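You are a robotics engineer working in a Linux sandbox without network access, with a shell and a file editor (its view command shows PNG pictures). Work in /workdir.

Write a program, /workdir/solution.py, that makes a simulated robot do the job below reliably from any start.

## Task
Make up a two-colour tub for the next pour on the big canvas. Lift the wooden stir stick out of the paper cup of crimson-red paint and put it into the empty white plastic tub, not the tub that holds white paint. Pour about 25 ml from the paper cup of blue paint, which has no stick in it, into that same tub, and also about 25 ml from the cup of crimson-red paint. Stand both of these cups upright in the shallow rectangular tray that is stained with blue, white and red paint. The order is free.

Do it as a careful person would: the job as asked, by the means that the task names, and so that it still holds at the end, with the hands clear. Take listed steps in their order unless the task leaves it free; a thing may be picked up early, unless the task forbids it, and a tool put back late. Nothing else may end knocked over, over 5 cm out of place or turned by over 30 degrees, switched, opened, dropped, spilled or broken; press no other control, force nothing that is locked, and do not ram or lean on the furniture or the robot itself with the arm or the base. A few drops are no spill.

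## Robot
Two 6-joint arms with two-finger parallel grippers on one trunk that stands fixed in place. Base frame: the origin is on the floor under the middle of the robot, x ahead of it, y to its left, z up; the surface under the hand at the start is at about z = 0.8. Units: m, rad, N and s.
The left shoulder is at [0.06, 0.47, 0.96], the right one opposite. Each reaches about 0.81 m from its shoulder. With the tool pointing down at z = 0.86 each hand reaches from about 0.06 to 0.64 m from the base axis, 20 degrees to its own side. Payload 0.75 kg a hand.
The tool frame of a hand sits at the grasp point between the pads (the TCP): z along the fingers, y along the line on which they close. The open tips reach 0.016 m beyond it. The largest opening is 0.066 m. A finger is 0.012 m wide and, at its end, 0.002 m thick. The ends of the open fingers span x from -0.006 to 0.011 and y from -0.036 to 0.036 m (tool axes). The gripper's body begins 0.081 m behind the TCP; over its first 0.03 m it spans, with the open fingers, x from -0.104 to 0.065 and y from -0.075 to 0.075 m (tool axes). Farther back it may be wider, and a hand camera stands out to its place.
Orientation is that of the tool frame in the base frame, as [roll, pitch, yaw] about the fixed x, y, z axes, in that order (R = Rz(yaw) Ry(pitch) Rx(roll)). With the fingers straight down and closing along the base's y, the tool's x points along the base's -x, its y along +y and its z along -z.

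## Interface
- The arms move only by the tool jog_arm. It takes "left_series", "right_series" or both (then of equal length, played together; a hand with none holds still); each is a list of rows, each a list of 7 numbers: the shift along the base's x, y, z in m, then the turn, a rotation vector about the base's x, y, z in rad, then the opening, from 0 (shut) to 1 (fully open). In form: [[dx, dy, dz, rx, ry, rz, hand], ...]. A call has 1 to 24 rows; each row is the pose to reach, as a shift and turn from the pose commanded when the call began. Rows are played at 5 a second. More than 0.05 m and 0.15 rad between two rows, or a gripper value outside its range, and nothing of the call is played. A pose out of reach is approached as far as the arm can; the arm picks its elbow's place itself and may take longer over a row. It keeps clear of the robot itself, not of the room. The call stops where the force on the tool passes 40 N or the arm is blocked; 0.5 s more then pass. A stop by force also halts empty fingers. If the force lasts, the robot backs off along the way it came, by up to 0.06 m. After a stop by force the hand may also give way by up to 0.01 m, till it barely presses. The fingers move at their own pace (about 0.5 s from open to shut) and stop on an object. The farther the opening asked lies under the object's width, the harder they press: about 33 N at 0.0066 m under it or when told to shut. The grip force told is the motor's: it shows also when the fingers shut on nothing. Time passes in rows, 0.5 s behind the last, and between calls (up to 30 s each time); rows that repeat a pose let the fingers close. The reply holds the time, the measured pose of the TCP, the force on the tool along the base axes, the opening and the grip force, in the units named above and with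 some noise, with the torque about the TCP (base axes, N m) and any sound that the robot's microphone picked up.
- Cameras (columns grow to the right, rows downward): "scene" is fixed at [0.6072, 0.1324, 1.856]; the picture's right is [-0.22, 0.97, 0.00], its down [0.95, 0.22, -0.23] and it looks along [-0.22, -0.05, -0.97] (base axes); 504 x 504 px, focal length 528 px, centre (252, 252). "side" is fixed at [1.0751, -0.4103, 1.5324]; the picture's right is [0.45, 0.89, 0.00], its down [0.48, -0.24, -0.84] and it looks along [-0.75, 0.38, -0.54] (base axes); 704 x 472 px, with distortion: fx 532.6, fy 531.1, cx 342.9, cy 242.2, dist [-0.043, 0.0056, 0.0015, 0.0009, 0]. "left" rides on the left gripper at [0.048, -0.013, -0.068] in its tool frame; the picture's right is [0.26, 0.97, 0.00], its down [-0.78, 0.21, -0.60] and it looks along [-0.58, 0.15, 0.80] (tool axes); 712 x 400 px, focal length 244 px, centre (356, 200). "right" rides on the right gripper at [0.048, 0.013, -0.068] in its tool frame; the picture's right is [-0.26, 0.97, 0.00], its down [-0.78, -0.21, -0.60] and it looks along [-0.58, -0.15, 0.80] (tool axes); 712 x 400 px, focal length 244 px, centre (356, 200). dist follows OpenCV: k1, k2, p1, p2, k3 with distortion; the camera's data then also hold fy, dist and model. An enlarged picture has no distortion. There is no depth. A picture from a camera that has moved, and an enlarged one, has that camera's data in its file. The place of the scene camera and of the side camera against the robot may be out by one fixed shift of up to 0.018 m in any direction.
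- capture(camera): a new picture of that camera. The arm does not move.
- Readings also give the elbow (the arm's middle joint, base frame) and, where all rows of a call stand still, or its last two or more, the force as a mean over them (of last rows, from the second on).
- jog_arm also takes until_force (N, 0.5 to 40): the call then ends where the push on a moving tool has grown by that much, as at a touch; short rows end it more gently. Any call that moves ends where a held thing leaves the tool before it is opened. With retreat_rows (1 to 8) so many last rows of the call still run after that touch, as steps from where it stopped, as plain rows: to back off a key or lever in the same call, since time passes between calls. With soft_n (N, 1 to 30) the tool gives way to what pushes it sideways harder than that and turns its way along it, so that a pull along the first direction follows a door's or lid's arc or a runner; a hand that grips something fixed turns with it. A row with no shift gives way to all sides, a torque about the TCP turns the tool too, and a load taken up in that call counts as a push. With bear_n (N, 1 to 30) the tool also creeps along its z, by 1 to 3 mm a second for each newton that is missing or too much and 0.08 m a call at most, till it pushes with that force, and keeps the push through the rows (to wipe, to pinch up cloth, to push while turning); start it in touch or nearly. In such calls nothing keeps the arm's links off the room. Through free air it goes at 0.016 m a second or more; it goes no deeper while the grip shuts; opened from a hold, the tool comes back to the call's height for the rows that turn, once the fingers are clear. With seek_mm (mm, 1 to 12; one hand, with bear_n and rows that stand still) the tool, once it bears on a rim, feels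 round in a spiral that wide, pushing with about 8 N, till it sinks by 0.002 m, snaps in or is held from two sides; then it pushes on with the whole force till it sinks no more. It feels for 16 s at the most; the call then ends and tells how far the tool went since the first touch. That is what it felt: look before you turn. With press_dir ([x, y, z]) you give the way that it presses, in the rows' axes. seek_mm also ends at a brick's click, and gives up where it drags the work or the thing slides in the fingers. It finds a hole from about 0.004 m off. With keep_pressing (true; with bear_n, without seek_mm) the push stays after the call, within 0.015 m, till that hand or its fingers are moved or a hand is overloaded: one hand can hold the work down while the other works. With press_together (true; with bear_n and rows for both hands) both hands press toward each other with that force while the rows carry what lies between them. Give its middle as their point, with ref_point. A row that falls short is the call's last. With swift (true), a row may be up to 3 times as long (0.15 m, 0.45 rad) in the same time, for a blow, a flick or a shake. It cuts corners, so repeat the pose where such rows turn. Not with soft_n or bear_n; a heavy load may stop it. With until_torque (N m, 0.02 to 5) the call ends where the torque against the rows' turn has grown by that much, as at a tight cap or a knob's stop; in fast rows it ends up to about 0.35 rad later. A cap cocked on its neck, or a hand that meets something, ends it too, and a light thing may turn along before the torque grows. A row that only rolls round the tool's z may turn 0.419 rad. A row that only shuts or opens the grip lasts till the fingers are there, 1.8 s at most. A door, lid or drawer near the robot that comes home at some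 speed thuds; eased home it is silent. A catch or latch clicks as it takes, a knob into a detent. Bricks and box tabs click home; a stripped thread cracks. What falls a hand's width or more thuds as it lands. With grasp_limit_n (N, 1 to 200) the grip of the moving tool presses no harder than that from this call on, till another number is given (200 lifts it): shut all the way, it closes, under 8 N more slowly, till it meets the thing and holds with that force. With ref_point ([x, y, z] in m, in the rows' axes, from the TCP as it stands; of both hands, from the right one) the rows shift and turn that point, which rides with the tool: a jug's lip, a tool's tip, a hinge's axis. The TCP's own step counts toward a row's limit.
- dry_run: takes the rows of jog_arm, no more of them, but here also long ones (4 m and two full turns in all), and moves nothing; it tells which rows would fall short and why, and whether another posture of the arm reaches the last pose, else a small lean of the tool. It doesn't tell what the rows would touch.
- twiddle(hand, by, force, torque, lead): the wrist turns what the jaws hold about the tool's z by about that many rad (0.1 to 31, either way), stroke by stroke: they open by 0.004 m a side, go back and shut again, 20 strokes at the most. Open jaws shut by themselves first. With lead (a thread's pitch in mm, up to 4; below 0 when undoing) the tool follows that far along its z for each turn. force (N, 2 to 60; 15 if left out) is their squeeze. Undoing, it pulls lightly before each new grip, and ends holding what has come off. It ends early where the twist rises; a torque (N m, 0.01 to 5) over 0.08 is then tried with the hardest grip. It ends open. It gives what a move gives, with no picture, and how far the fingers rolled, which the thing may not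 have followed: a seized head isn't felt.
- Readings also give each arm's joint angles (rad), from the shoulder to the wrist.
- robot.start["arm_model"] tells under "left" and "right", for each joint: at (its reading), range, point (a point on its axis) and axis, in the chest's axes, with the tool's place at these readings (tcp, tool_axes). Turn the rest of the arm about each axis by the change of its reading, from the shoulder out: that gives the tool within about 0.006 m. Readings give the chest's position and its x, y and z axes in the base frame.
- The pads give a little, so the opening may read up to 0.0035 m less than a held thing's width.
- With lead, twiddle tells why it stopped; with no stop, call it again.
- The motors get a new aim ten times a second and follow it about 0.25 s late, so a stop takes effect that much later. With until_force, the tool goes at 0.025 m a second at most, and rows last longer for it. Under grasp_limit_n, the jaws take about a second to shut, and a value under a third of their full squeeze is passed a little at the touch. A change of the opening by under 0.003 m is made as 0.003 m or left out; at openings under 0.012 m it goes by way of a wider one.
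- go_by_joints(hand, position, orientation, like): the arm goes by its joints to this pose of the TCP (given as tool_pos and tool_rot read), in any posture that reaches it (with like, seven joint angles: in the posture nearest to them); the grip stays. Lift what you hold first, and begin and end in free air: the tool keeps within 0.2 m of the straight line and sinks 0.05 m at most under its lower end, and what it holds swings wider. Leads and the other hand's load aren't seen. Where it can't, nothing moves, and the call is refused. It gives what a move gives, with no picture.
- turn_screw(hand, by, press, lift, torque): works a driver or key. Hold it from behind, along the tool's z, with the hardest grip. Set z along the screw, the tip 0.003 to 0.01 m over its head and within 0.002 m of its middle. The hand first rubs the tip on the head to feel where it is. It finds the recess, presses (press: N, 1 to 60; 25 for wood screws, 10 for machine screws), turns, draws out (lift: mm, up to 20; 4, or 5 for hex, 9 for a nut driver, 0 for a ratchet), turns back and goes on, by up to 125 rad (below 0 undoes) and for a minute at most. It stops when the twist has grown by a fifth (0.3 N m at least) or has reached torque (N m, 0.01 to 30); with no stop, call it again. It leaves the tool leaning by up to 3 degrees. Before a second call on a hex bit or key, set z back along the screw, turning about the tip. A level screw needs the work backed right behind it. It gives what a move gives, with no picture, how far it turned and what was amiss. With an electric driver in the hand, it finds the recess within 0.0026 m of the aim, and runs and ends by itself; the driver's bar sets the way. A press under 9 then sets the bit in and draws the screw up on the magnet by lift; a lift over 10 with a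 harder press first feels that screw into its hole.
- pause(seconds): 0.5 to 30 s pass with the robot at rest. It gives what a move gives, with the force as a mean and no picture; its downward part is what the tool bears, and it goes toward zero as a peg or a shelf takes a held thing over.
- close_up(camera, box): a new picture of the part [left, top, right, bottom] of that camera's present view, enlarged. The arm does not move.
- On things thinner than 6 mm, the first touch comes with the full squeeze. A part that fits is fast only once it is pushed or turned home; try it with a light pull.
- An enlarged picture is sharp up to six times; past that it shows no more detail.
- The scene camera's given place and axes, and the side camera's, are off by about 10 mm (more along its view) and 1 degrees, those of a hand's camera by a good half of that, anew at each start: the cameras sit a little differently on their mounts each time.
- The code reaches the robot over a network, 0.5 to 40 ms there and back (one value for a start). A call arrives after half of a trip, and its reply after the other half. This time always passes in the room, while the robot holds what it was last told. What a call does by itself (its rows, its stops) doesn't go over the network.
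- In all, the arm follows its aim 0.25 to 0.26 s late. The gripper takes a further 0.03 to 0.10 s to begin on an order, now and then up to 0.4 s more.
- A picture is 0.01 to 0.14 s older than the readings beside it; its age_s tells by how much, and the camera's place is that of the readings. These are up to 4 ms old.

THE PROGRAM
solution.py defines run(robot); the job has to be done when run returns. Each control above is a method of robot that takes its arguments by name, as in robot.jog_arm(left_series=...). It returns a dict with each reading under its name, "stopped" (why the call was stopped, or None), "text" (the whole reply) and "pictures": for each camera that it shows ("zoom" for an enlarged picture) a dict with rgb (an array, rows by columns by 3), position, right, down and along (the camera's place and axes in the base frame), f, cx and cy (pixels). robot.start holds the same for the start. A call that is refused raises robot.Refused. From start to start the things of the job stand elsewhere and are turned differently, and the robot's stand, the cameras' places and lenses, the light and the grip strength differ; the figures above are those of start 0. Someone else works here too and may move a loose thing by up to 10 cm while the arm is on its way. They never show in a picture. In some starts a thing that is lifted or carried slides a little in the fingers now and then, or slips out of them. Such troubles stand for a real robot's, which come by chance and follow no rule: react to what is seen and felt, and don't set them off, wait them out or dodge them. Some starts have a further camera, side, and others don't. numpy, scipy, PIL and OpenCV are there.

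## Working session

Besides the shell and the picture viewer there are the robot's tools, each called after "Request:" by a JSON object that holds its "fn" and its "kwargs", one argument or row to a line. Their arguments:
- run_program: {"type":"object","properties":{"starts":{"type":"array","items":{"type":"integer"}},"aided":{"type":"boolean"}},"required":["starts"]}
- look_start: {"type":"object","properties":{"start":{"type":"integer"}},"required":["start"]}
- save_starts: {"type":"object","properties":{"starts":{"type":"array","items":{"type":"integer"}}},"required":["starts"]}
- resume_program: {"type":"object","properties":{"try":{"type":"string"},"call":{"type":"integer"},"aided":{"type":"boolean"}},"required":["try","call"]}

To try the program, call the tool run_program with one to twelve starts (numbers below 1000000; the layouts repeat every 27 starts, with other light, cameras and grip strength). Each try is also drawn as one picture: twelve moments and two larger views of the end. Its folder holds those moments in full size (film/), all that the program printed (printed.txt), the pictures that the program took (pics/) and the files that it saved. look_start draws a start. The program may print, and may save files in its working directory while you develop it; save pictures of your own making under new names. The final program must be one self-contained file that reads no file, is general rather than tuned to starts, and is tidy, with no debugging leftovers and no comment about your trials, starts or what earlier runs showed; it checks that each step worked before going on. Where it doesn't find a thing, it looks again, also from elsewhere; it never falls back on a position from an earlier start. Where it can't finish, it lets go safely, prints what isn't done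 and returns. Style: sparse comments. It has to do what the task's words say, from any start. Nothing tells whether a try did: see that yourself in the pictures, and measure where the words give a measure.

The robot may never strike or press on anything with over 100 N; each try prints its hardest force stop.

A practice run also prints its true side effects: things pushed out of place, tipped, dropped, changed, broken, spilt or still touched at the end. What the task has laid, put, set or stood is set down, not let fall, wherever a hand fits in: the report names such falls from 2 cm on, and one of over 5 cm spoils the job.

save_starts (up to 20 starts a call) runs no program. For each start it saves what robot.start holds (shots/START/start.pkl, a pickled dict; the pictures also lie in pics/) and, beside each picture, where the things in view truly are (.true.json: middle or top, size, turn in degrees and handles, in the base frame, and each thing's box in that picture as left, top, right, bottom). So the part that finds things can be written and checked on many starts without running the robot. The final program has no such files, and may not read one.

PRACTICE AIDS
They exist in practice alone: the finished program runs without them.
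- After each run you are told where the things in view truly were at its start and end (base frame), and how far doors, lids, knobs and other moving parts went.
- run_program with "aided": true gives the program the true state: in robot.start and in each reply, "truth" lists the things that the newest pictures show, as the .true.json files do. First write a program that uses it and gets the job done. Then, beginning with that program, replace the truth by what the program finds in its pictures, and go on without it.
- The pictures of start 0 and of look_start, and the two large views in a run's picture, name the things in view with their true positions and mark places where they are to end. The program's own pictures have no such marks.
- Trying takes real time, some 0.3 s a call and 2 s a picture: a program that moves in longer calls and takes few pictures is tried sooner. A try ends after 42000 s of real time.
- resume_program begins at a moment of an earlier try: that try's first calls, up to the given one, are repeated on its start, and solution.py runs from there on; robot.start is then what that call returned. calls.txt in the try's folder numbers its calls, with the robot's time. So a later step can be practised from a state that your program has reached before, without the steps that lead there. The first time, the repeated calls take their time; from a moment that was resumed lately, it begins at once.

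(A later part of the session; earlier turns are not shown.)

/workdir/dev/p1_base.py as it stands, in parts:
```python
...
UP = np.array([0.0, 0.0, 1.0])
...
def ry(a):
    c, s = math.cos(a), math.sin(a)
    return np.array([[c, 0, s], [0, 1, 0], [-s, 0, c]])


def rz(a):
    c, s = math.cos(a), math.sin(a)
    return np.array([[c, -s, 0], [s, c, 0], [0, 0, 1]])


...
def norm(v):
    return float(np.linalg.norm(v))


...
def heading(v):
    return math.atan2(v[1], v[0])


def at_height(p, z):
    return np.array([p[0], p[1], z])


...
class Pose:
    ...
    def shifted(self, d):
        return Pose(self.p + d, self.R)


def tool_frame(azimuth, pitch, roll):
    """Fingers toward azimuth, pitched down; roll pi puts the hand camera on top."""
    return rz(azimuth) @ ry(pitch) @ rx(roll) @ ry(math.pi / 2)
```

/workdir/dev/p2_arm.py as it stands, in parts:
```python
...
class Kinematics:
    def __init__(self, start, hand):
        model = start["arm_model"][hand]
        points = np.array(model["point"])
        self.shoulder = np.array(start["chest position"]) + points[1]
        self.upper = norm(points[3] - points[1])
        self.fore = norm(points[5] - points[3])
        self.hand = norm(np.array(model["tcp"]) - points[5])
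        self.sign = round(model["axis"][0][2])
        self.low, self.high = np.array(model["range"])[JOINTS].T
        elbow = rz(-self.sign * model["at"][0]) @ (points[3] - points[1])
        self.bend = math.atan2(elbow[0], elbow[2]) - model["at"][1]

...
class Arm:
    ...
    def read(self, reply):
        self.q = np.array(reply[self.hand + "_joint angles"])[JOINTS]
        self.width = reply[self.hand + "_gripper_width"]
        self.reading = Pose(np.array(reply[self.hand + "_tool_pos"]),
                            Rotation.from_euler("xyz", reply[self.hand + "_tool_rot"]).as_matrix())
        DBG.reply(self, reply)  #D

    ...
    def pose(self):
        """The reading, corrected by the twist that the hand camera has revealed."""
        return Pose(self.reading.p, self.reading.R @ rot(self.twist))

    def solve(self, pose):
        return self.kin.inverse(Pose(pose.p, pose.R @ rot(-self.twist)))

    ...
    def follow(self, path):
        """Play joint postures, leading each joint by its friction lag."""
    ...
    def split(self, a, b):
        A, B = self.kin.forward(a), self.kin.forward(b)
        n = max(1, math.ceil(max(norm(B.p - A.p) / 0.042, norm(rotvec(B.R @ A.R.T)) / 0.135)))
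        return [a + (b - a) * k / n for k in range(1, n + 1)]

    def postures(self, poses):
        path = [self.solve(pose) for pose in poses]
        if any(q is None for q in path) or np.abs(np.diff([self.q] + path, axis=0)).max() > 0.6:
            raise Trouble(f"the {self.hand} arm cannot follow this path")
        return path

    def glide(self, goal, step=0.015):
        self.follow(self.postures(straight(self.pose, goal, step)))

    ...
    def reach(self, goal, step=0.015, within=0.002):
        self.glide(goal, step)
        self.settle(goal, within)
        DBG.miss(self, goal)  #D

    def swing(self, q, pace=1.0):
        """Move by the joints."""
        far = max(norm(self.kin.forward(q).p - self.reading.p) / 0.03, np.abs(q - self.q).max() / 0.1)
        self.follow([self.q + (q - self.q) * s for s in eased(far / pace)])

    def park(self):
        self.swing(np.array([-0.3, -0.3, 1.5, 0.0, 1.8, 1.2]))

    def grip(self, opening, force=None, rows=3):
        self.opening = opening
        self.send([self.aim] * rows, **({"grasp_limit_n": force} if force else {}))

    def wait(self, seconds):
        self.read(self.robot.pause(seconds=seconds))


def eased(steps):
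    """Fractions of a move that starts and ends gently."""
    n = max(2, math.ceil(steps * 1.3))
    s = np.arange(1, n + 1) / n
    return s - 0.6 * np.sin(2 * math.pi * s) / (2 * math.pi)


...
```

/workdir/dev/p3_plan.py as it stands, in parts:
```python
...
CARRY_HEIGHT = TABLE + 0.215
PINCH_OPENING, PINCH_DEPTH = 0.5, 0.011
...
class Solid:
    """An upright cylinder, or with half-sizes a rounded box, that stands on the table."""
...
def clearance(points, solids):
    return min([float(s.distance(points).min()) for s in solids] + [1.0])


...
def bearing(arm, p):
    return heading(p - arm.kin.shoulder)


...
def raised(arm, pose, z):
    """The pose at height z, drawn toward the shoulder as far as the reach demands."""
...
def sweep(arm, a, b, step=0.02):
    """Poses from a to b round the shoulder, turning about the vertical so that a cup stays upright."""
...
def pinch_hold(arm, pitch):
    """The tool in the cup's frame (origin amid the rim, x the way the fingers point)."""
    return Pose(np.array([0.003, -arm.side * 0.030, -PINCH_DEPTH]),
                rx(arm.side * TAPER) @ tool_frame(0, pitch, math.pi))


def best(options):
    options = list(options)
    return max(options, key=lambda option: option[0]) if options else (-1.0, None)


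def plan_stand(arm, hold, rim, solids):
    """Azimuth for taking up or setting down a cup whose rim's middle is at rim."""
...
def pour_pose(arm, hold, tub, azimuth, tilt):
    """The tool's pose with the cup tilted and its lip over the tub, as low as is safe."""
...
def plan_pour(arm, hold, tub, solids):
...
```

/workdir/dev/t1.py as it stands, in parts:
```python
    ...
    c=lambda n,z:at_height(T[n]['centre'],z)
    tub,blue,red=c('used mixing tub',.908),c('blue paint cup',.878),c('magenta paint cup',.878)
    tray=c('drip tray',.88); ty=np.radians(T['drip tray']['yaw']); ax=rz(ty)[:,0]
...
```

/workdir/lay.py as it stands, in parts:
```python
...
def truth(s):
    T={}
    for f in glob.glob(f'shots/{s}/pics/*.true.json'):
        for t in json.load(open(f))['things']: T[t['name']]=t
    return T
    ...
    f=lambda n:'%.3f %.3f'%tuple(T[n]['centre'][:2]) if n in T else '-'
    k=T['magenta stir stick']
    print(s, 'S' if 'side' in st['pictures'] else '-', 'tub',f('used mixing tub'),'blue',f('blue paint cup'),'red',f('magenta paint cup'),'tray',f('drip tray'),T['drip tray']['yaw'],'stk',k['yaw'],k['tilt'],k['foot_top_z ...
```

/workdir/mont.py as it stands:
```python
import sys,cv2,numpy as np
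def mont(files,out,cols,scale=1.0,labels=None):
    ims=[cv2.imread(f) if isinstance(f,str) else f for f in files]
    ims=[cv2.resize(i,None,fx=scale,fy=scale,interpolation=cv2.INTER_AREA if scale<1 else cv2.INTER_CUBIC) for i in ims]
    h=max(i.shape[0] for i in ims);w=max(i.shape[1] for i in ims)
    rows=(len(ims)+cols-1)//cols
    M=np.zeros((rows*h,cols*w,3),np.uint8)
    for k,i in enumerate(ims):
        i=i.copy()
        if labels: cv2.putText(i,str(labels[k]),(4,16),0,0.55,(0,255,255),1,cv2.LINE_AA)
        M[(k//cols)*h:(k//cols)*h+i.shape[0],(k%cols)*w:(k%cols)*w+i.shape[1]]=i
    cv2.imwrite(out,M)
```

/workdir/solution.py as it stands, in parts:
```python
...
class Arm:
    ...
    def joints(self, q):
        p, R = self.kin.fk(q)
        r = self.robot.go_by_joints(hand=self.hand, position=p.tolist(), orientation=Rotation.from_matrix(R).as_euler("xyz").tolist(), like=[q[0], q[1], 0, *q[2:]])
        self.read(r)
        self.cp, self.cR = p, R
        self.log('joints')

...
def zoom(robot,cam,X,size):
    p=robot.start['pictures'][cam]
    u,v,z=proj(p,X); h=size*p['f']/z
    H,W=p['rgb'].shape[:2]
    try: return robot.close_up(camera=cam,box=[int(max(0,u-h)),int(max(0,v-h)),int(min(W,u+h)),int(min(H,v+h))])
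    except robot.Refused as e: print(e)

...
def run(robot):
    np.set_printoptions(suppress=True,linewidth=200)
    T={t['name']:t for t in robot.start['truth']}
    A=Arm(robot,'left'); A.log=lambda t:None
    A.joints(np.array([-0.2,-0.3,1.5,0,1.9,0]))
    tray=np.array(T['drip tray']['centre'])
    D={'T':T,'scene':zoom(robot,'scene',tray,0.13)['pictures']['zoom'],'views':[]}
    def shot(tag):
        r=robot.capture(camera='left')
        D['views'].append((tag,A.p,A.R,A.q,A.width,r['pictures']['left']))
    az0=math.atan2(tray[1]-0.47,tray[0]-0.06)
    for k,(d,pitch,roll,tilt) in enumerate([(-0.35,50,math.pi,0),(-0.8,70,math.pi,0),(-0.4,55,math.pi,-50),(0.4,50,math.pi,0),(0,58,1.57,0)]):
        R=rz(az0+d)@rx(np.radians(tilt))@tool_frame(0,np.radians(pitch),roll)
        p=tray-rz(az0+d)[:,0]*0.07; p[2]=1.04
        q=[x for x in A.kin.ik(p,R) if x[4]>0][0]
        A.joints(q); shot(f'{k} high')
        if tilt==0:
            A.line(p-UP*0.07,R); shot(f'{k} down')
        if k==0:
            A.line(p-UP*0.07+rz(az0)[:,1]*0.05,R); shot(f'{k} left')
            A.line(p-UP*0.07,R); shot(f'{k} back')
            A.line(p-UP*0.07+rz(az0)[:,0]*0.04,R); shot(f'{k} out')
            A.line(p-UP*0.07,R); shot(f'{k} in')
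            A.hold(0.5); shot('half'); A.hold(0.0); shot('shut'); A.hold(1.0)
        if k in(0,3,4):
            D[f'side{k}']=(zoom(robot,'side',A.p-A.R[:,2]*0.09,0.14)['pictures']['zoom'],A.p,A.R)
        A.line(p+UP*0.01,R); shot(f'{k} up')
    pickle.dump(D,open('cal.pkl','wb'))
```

```bash
cd /workdir/dev; cat > dbg.py <<'E'

import pickle
class DBG:
    pics=[]; joints=[]; truth={}; t=0
    @classmethod
    def note(c,reply):
        for t in reply.get('truth',[]) or []: c.truth[t['name']]=t
        c.t=reply.get('t',c.t)
    @classmethod
    def reply(c,arm,reply):
        c.note(reply)
        if hasattr(arm,'aim'): c.joints.append((arm.hand,arm.q.copy(),arm.aim.copy(),reply[arm.hand+'_contact_force'],arm.width,reply[arm.hand+'_finger_force']))
        extra=[l for l in reply['text'].split('\n') if not l.startswith(('left_','right_','chest','t:','left joints','right joints'))]
        if extra: c.log('REPLY',extra)
    @classmethod
    def miss(c,arm,goal):
        d=(arm.pose.p-goal.p)*1000
        if norm(d)>4: c.log('miss',d.round(1))
    @classmethod
    def log(c,*a):
        np.set_printoptions(suppress=True,linewidth=220,precision=4)
        with open('log.txt','a') as f: print('%6.1f'%c.t,*a,file=f)
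    @classmethod
    def pic(c,tag,reply,arm=None,**more):
        c.note(reply)
        name,p=next(iter(reply['pictures'].items())); p=dict(p)
        p['rgb']=cv2.imencode('.png',p['rgb'])[1].tobytes()
        d=dict(tag=tag,pic=p,t=c.t,truth=dict(c.truth),**more)
        if arm: d.update(hand=arm.hand,p=arm.reading.p,R=arm.reading.R,q=arm.q,width=arm.width,twist=arm.twist.copy())
        c.pics.append(d)
    @classmethod
    def save(c,robot):
        st={k:v for k,v in robot.start.items()}
        pickle.dump(dict(pics=c.pics,joints=c.joints,start=st),open('data.pkl','wb'))
E
cat > e4.py <<'E'

def proj(p,X):
    d=np.array(X)-p['position']; z=d@p['along']
    return p['cx']+p['f']*(d@p['right'])/z, p['cy']+p['f']*(d@p['down'])/z, z
def run(robot):
    try: job(robot)
    except Trouble as e: print('TROUBLE',e)
    finally: DBG.save(robot)
def job(robot):
    L,Rt=Arm(robot,'left'),Arm(robot,'right')
    T=DBG.truth
    c=lambda n,z:at_height(T[n]['centre'],z)
    def zoom(tag,X,size):
        p=robot.start['pictures']['scene']; u,v,z=proj(p,X); h=int(size*p['f']/z)
        u=int(np.clip(u,h,504-h)); v=int(np.clip(v,h,504-h))
        DBG.pic(tag,robot.close_up(camera='scene',box=[u-h,v-h,u+h,v+h]))
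    def shot(tag,A,**k): DBG.pic(tag,robot.capture(camera=A.hand),A,**k)
    def hzoom(tag,A,**k):
        b=[90,0,390,260] if A.side>0 else [322,0,622,260]
        DBG.pic(tag,robot.close_up(camera=A.hand,box=b),A,**k)
    def look(A,R,target,pix,z):
        pic=robot.start['pictures'][A.hand]; R0=Rotation.from_euler('xyz',robot.start[A.hand+'_tool_rot']).as_matrix()
        o=R@R0.T@(pic['position']-robot.start[A.hand+'_tool_pos'])
        d=R@R0.T@(pic['along']+(pix[0]*A.side*pic['right']+pix[1]*pic['down'])/pic['f'])
        cam=target-d*(target[2]-z-o[2])/d[2]
        return raised(A,Pose(cam-o,R),z)
    def carry(A,goal): A.follow(A.postures(sweep(A,A.pose,goal)))
    L.park(); Rt.park()
    DBG.pic('scene',robot.capture(camera='scene'))
    N=dict(red='magenta paint cup',blue='blue paint cup',tub='used mixing tub',tray='drip tray')
    for k,z,s in [('red',.88,.09),('blue',.87,.07),('tub',.89,.09),('tray',.81,.13)]: zoom('scene '+k,c(N[k],z),s)
    canvas=Solid(np.array([0.85,T[N['red']]['centre'][1]-0.377]),.908,0,(.2285,.305))
    def solids(*names): return [canvas]+[Solid(c(N[n],0),.908 if n=='tub' else .88,.055 if n=='tub' else .035) for n in names]
    # stick
    def stick_pose():
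        k=T['magenta stir stick']; d=rz(np.radians(k['yaw']))@ry(-np.radians(k['tilt']))[:,0]
        top=np.array(k['centre'])+d*0.075
        if np.dot((top-c(N['red'],0))[:2],d[:2])<0: print('flip?')
        return Pose(top-d*0.012,tool_frame(heading(-d),np.radians(k['tilt']),-math.pi/2))
    g=stick_pose()
    L.swing(L.solve(raised(L,g.shifted(-g.R[:,2]*0.06),1.03))); shot('stick high',L)
    g=stick_pose()
    L.reach(g.shifted(-g.R[:,2]*0.04+UP*0.04)); shot('stick mid',L)
    L.opening=0.45
    g=stick_pose()
    L.reach(g.shifted(-g.R[:,2]*0.04)); shot('stick near',L)
    L.reach(g,0.008); shot('stick at',L)
    L.grip(0,15,5); shot('stick shut',L); DBG.log('stick width',L.width)
    L.glide(raised(L,g,1.05),0.012); shot('stick up',L)
    tub=c(N['tub'],.908); az=bearing(L,tub)
    R=tool_frame(az,np.radians(64),-math.pi/2)
    L.swing(L.solve(look(L,R,tub,(0,-100),1.06))); shot('stick tub look',L)
    tub=c(N['tub'],.908)
    foot=at_height(tub,.806)+rz(az)[:,0]*0.02
    put=Pose(foot-R[:,2]*0.138,R)
    L.reach(put.shifted(UP*0.13)); shot('stick tub above',L)
    L.reach(put.shifted(UP*0.04),0.012); shot('stick tub low',L)
    L.reach(put,0.008); shot('stick tub at',L); DBG.log('stick',T['magenta stir stick'])
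    L.grip(0.3); L.glide(put.shifted(-R[:,2]*0.05),0.01); shot('stick left',L); DBG.log('stick',T['magenta stir stick'])
    L.glide(raised(L,L.pose,1.02)); shot('stick done',L)
    def pick(A,name,hold,az):
        A.opening=PINCH_OPENING
        g=Pose(c(N[name],.878),rz(az))@hold
        A.swing(A.solve(look(A,g.R,c(N[name],.878),(-10,-110),1.0))); shot(name+' high',A)
        g=Pose(c(N[name],.878),rz(az))@hold
        A.reach(g.shifted(UP*0.085)); shot(name+' mid',A)
        A.reach(g.shifted(UP*0.04),0.01); shot(name+' near',A)
        A.reach(g,0.008); shot(name+' at',A)
        A.grip(0,20,6); shot(name+' shut',A); DBG.log(name,'width',A.width,T[N[name]])
        A.glide(g.shifted(UP*0.04),0.008); A.glide(raised(A,g,CARRY_HEIGHT),0.012)
        shot(name+' up',A); hzoom(name+' upz',A); DBG.log(name,'width',A.width,T[N[name]])
    def put(A,name,hold,az,rim):
        g=Pose(rim,rz(az))@hold
        carry(A,raised(A,g,CARRY_HEIGHT)); shot(name+' put high',A)
        A.reach(g.shifted(UP*0.04),0.012); shot(name+' put near',A)
        A.reach(g,0.006); shot(name+' put at',A); DBG.log(name,'down',T[N[name]])
        A.grip(PINCH_OPENING); A.glide(g.shifted(UP*0.04),0.008); shot(name+' left',A); A.glide(raised(A,g,CARRY_HEIGHT)); shot(name+' done',A)
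    for i,name in enumerate(['red','blue']):
        ob=solids('tub','blue' if name=='red' else 'red')
        def plan(A): return best((plan_stand(A,pinch_hold(A,p),c(N[name],.878),ob)[0]-0.3*abs(p-1.05),p) for p in np.radians([45,50,56,62,70]))
        m,pit=plan(L)
        if m<0.35:
            L.park()
            m,pit=plan(Rt); hold=pinch_hold(Rt,pit)
            pick(Rt,name,hold,plan_stand(Rt,hold,c(N[name],.878),ob)[1])
            spots=[np.array([x,y,.878]) for x in (.36,.4,.44,.48) for y in (-.1,-.06,-.02,.02)]
            trs=Solid(c(N['tray'],0),.9,0,(.095,.0625),np.radians(T[N['tray']]['yaw']))
            _,spot=best((min(plan_stand(Rt,hold,s,ob)[0],plan_stand(L,pinch_hold(L,1.0),s,ob)[0],(clearance(s[None]-UP*.05,ob+[trs])-.04)/.04),s) for s in spots)
            DBG.log('relay',_,spot)
            put(Rt,name,hold,plan_stand(Rt,hold,spot,ob)[1],spot); Rt.park()
            m,pit=plan(L)
        hold=pinch_hold(L,pit); DBG.log(name,'pitch',np.degrees(pit),m)
        pick(L,name,hold,plan_stand(L,hold,c(N[name],.878),ob)[1])
        tub=c(N['tub'],.908); az=plan_pour(L,hold,tub,ob)[1]
        P=lambda t:pour_pose(L,hold,tub,az,np.radians(t))
        carry(L,look(L,P(0).R,tub,(100,-95),1.04)); shot(name+' tub look',L)
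        tub=c(N['tub'],.908)
        carry(L,P(0)); t0=0
        def tilt(t,rate=3):
            nonlocal t0
            L.follow(L.postures([P(t0+(t-t0)*s) for s in eased(abs(t-t0)/rate)])); t0=t
        for t in [20,30,38,44,48,52,56,60]:
            tilt(t); L.wait(1.5)
            if t<=38: shot(f'{name} tiltfull {t}',L)
            hzoom(f'{name} tilt {t}',L)
        for w in (3,8): L.wait(w); hzoom(f'{name} hold {w}',L)
        tilt(50); hzoom(f'{name} back 0',L)
        for w in (3,10): L.wait(w); hzoom(f'{name} back {w}',L)
        tilt(0); hzoom(f'{name} upright',L); DBG.log(name,'width',L.width,T[N[name]])
        tray=c(N['tray'],.88); ax=rz(np.radians(T[N['tray']]['yaw']))[:,0]
        slots=sorted([tray+ax*.043,tray-ax*.043],key=lambda p:-norm(p-L.kin.shoulder))
        carry(L,look(L,(rz(bearing(L,tray)-0.6)@hold.R),at_height(tray,.81),(90,-100),CARRY_HEIGHT)); shot(name+' tray look',L)
        tray=c(N['tray'],.88); ax=rz(np.radians(T[N['tray']]['yaw']))[:,0]
        slots=sorted([tray+ax*.043,tray-ax*.043],key=lambda p:-norm(p-L.kin.shoulder))
        slot=slots[0] if i==0 else max(slots,key=lambda s:norm(s-c(N['red'],.88)))
        ob=solids('tub','blue' if name=='red' else 'red')
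        put(L,name,hold,plan_stand(L,hold,slot,ob)[1],slot)
        L.park()
        DBG.pic('scene after '+name,robot.capture(camera='scene'))
        zoom('after '+name,c(N[name],.87),.06); zoom('tub after '+name,c(N['tub'],.86),.09)
E
cat p1_base.py dbg.py p2_arm.py p3_plan.py e4.py > ../solution.py; python3 -c "import ast;ast.parse(open('../solution.py').read())"
```

```text
(no output)
```

Request:
{"fn": "run_program", "kwargs": {
  "starts": [4],
  "aided": true
}}

```text
start 4: the program ran to its end; ended at 365 s after 270 calls; force stops 0; side effects: none; picture: runs/009_start4/film.png
truly, at the start (base frame, m): magenta stir stick middle [0.675, 0.238, 0.867], turned 148.0 degrees; used mixing tub middle [0.357, 0.206, 0.854], turned -105.0 degrees; blue paint cup middle [0.516, -0.118, 0.839], turned 43.0 degrees; drip tray middle [0.52, 0.15, 0.811], turned 90.0 degrees; magenta paint cup middle [0.693, 0.227, 0.839], turned 90.0 degrees; blue stir stick middle [0.39, -0.15, 0.801], turned 90.0 degrees; airbrush trigger middle [0.512, 0.315, 0.811], slid to -0.0 (shut 0.0, open 0.003); airbrush middle [0.522, 0.342, 0.808], turned 179.0 degrees; upturned paper cup middle [0.654, 0.122, 0.839], turned -50.0 degrees
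truly, at the end (base frame, m): magenta stir stick middle [0.35, 0.212, 0.861], turned 130.0 degrees; used mixing tub middle [0.357, 0.206, 0.854], turned -105.0 degrees; blue paint cup middle [0.525, 0.181, 0.843], turned 37.0 degrees; drip tray middle [0.523, 0.142, 0.811], turned 90.0 degrees; magenta paint cup middle [0.517, 0.083, 0.843], turned 32.0 degrees; white stir stick middle [0.427, -0.441, 0.861], turned 109.0 degrees; white paint tub middle [0.43, -0.45, 0.854], turned 90.0 degrees; white paint bottle cap middle [0.368, -0.87, 0.951], turned 130.0 degrees
truly, parts that move: airbrush trigger slides from 0 (shut) to 3 (open) mm: -0 at the start, -0 to -0 on the way, -0 at the end
```

```bash
cd /workdir; sed "s/'size': \[[^]]*\], //; s/'name': //" runs/009_start4/log.txt | cut -c1-170; cat > dev/data.py <<'E'
import pickle,cv2,numpy as np,glob,sys
sys.path.append('/workdir')
from mont import mont
def load(path):
    D=pickle.load(open(path+'/data.pkl','rb'))
    for d in D['pics']: d['pic']['rgb']=cv2.imdecode(np.frombuffer(d['pic']['rgb'],np.uint8),1)
    return D
def show(D,f,out,cols,scale,gamma=1.0):
    S=[d for d in D['pics'] if f(d['tag'])]
    mont([(255*(d['pic']['rgb'][...,::-1]/255.)**gamma).astype(np.uint8) for d in S],out,cols,scale,[d['tag'] for d in S])
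E
cd dev; python3 -c "
from data import *
D=load('../runs/009_start4')
show(D,lambda t:t.startswith('stick') or t in ('red high','red mid','red near','red at','red up','red tub look','red tray look','red put high','red put near','red put at','blue put near','blue put at'),'../m1.png',5,0.5,0.8)
show(D,lambda t:any(k in t for k in ('tilt ','hold','back','upright','upz')),'../m2.png',6,0.42,0.6)
"
```

```text
  26.0 miss [ 0.6 -0.3  6.2]
  35.4 stick width 0.0008
  51.8 stick {'magenta stir stick', 'centre': [0.344, 0.21, 0.873], 'yaw': 138.0, 'tilt': 64, 'foot_top_z': [0.805, 0.941]}
  55.0 stick {'magenta stir stick', 'centre': [0.35, 0.212, 0.861], 'yaw': 130.0, 'tilt': 49, 'foot_top_z': [0.804, 0.919]}
  56.4 red pitch 45.0 0.7991221089260824
  71.9 miss [ 0.7 -1.   8.7]
  77.9 red width 0.0084 {'magenta paint cup', 'centre': [0.7, 0.236, 0.841], 'yaw': 110.0, 'tilt': 4, 'foot_top_z': [0.799, 0.883]}
  82.9 red width 0.0046 {'magenta paint cup', 'centre': [0.696, 0.227, 0.99], 'yaw': 96.0, 'tilt': 13, 'foot_top_z': [0.942, 1.037]}
 151.0 red width 0.0044 {'magenta paint cup', 'centre': [0.323, 0.19, 0.985], 'yaw': 76.0, 'tilt': 13, 'foot_top_z': [0.936, 1.034]}
 171.6 red down {'magenta paint cup', 'centre': [0.523, 0.095, 0.848], 'yaw': 39.0, 'tilt': 15, 'foot_top_z': [0.798, 0.899]}
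 211.3 blue width 0.0063 {'blue paint cup', 'centre': [0.516, -0.113, 0.84], 'yaw': 51.0, 'tilt': 2, 'foot_top_z': [0.799, 0.881]}
 216.1 blue width 0.0061 {'blue paint cup', 'centre': [0.52, -0.119, 1.003], 'yaw': 51.0, 'tilt': 4, 'foot_top_z': [0.96, 1.046]}
 216.1 relay 0.9838068306729311 [ 0.4   -0.06   0.878]
 230.7 miss [ 1.5  2.3 14.7]
 230.7 blue down {'blue paint cup', 'centre': [0.404, -0.052, 0.859], 'yaw': 69.0, 'tilt': 4, 'foot_top_z': [0.816, 0.901]}
 241.3 blue pitch 62.0 0.988058039404981
 259.8 blue width 0.0067 {'blue paint cup', 'centre': [0.408, -0.051, 0.84], 'yaw': 72.0, 'tilt': 1, 'foot_top_z': [0.799, 0.88]}
 264.8 blue width 0.0063 {'blue paint cup', 'centre': [0.403, -0.052, 0.988], 'yaw': 71.0, 'tilt': 4, 'foot_top_z': [0.946, 1.03]}
 333.4 blue width 0.0061 {'blue paint cup', 'centre': [0.316, 0.193, 0.987], 'yaw': 77.0, 'tilt': 3, 'foot_top_z': [0.945, 1.028]}
 348.9 miss [ 0.  -0.9  6. ]
 354.4 blue down {'blue paint cup', 'centre': [0.526, 0.184, 0.845], 'yaw': 40.0, 'tilt': 5, 'foot_top_z': [0.802, 0.889]}
```

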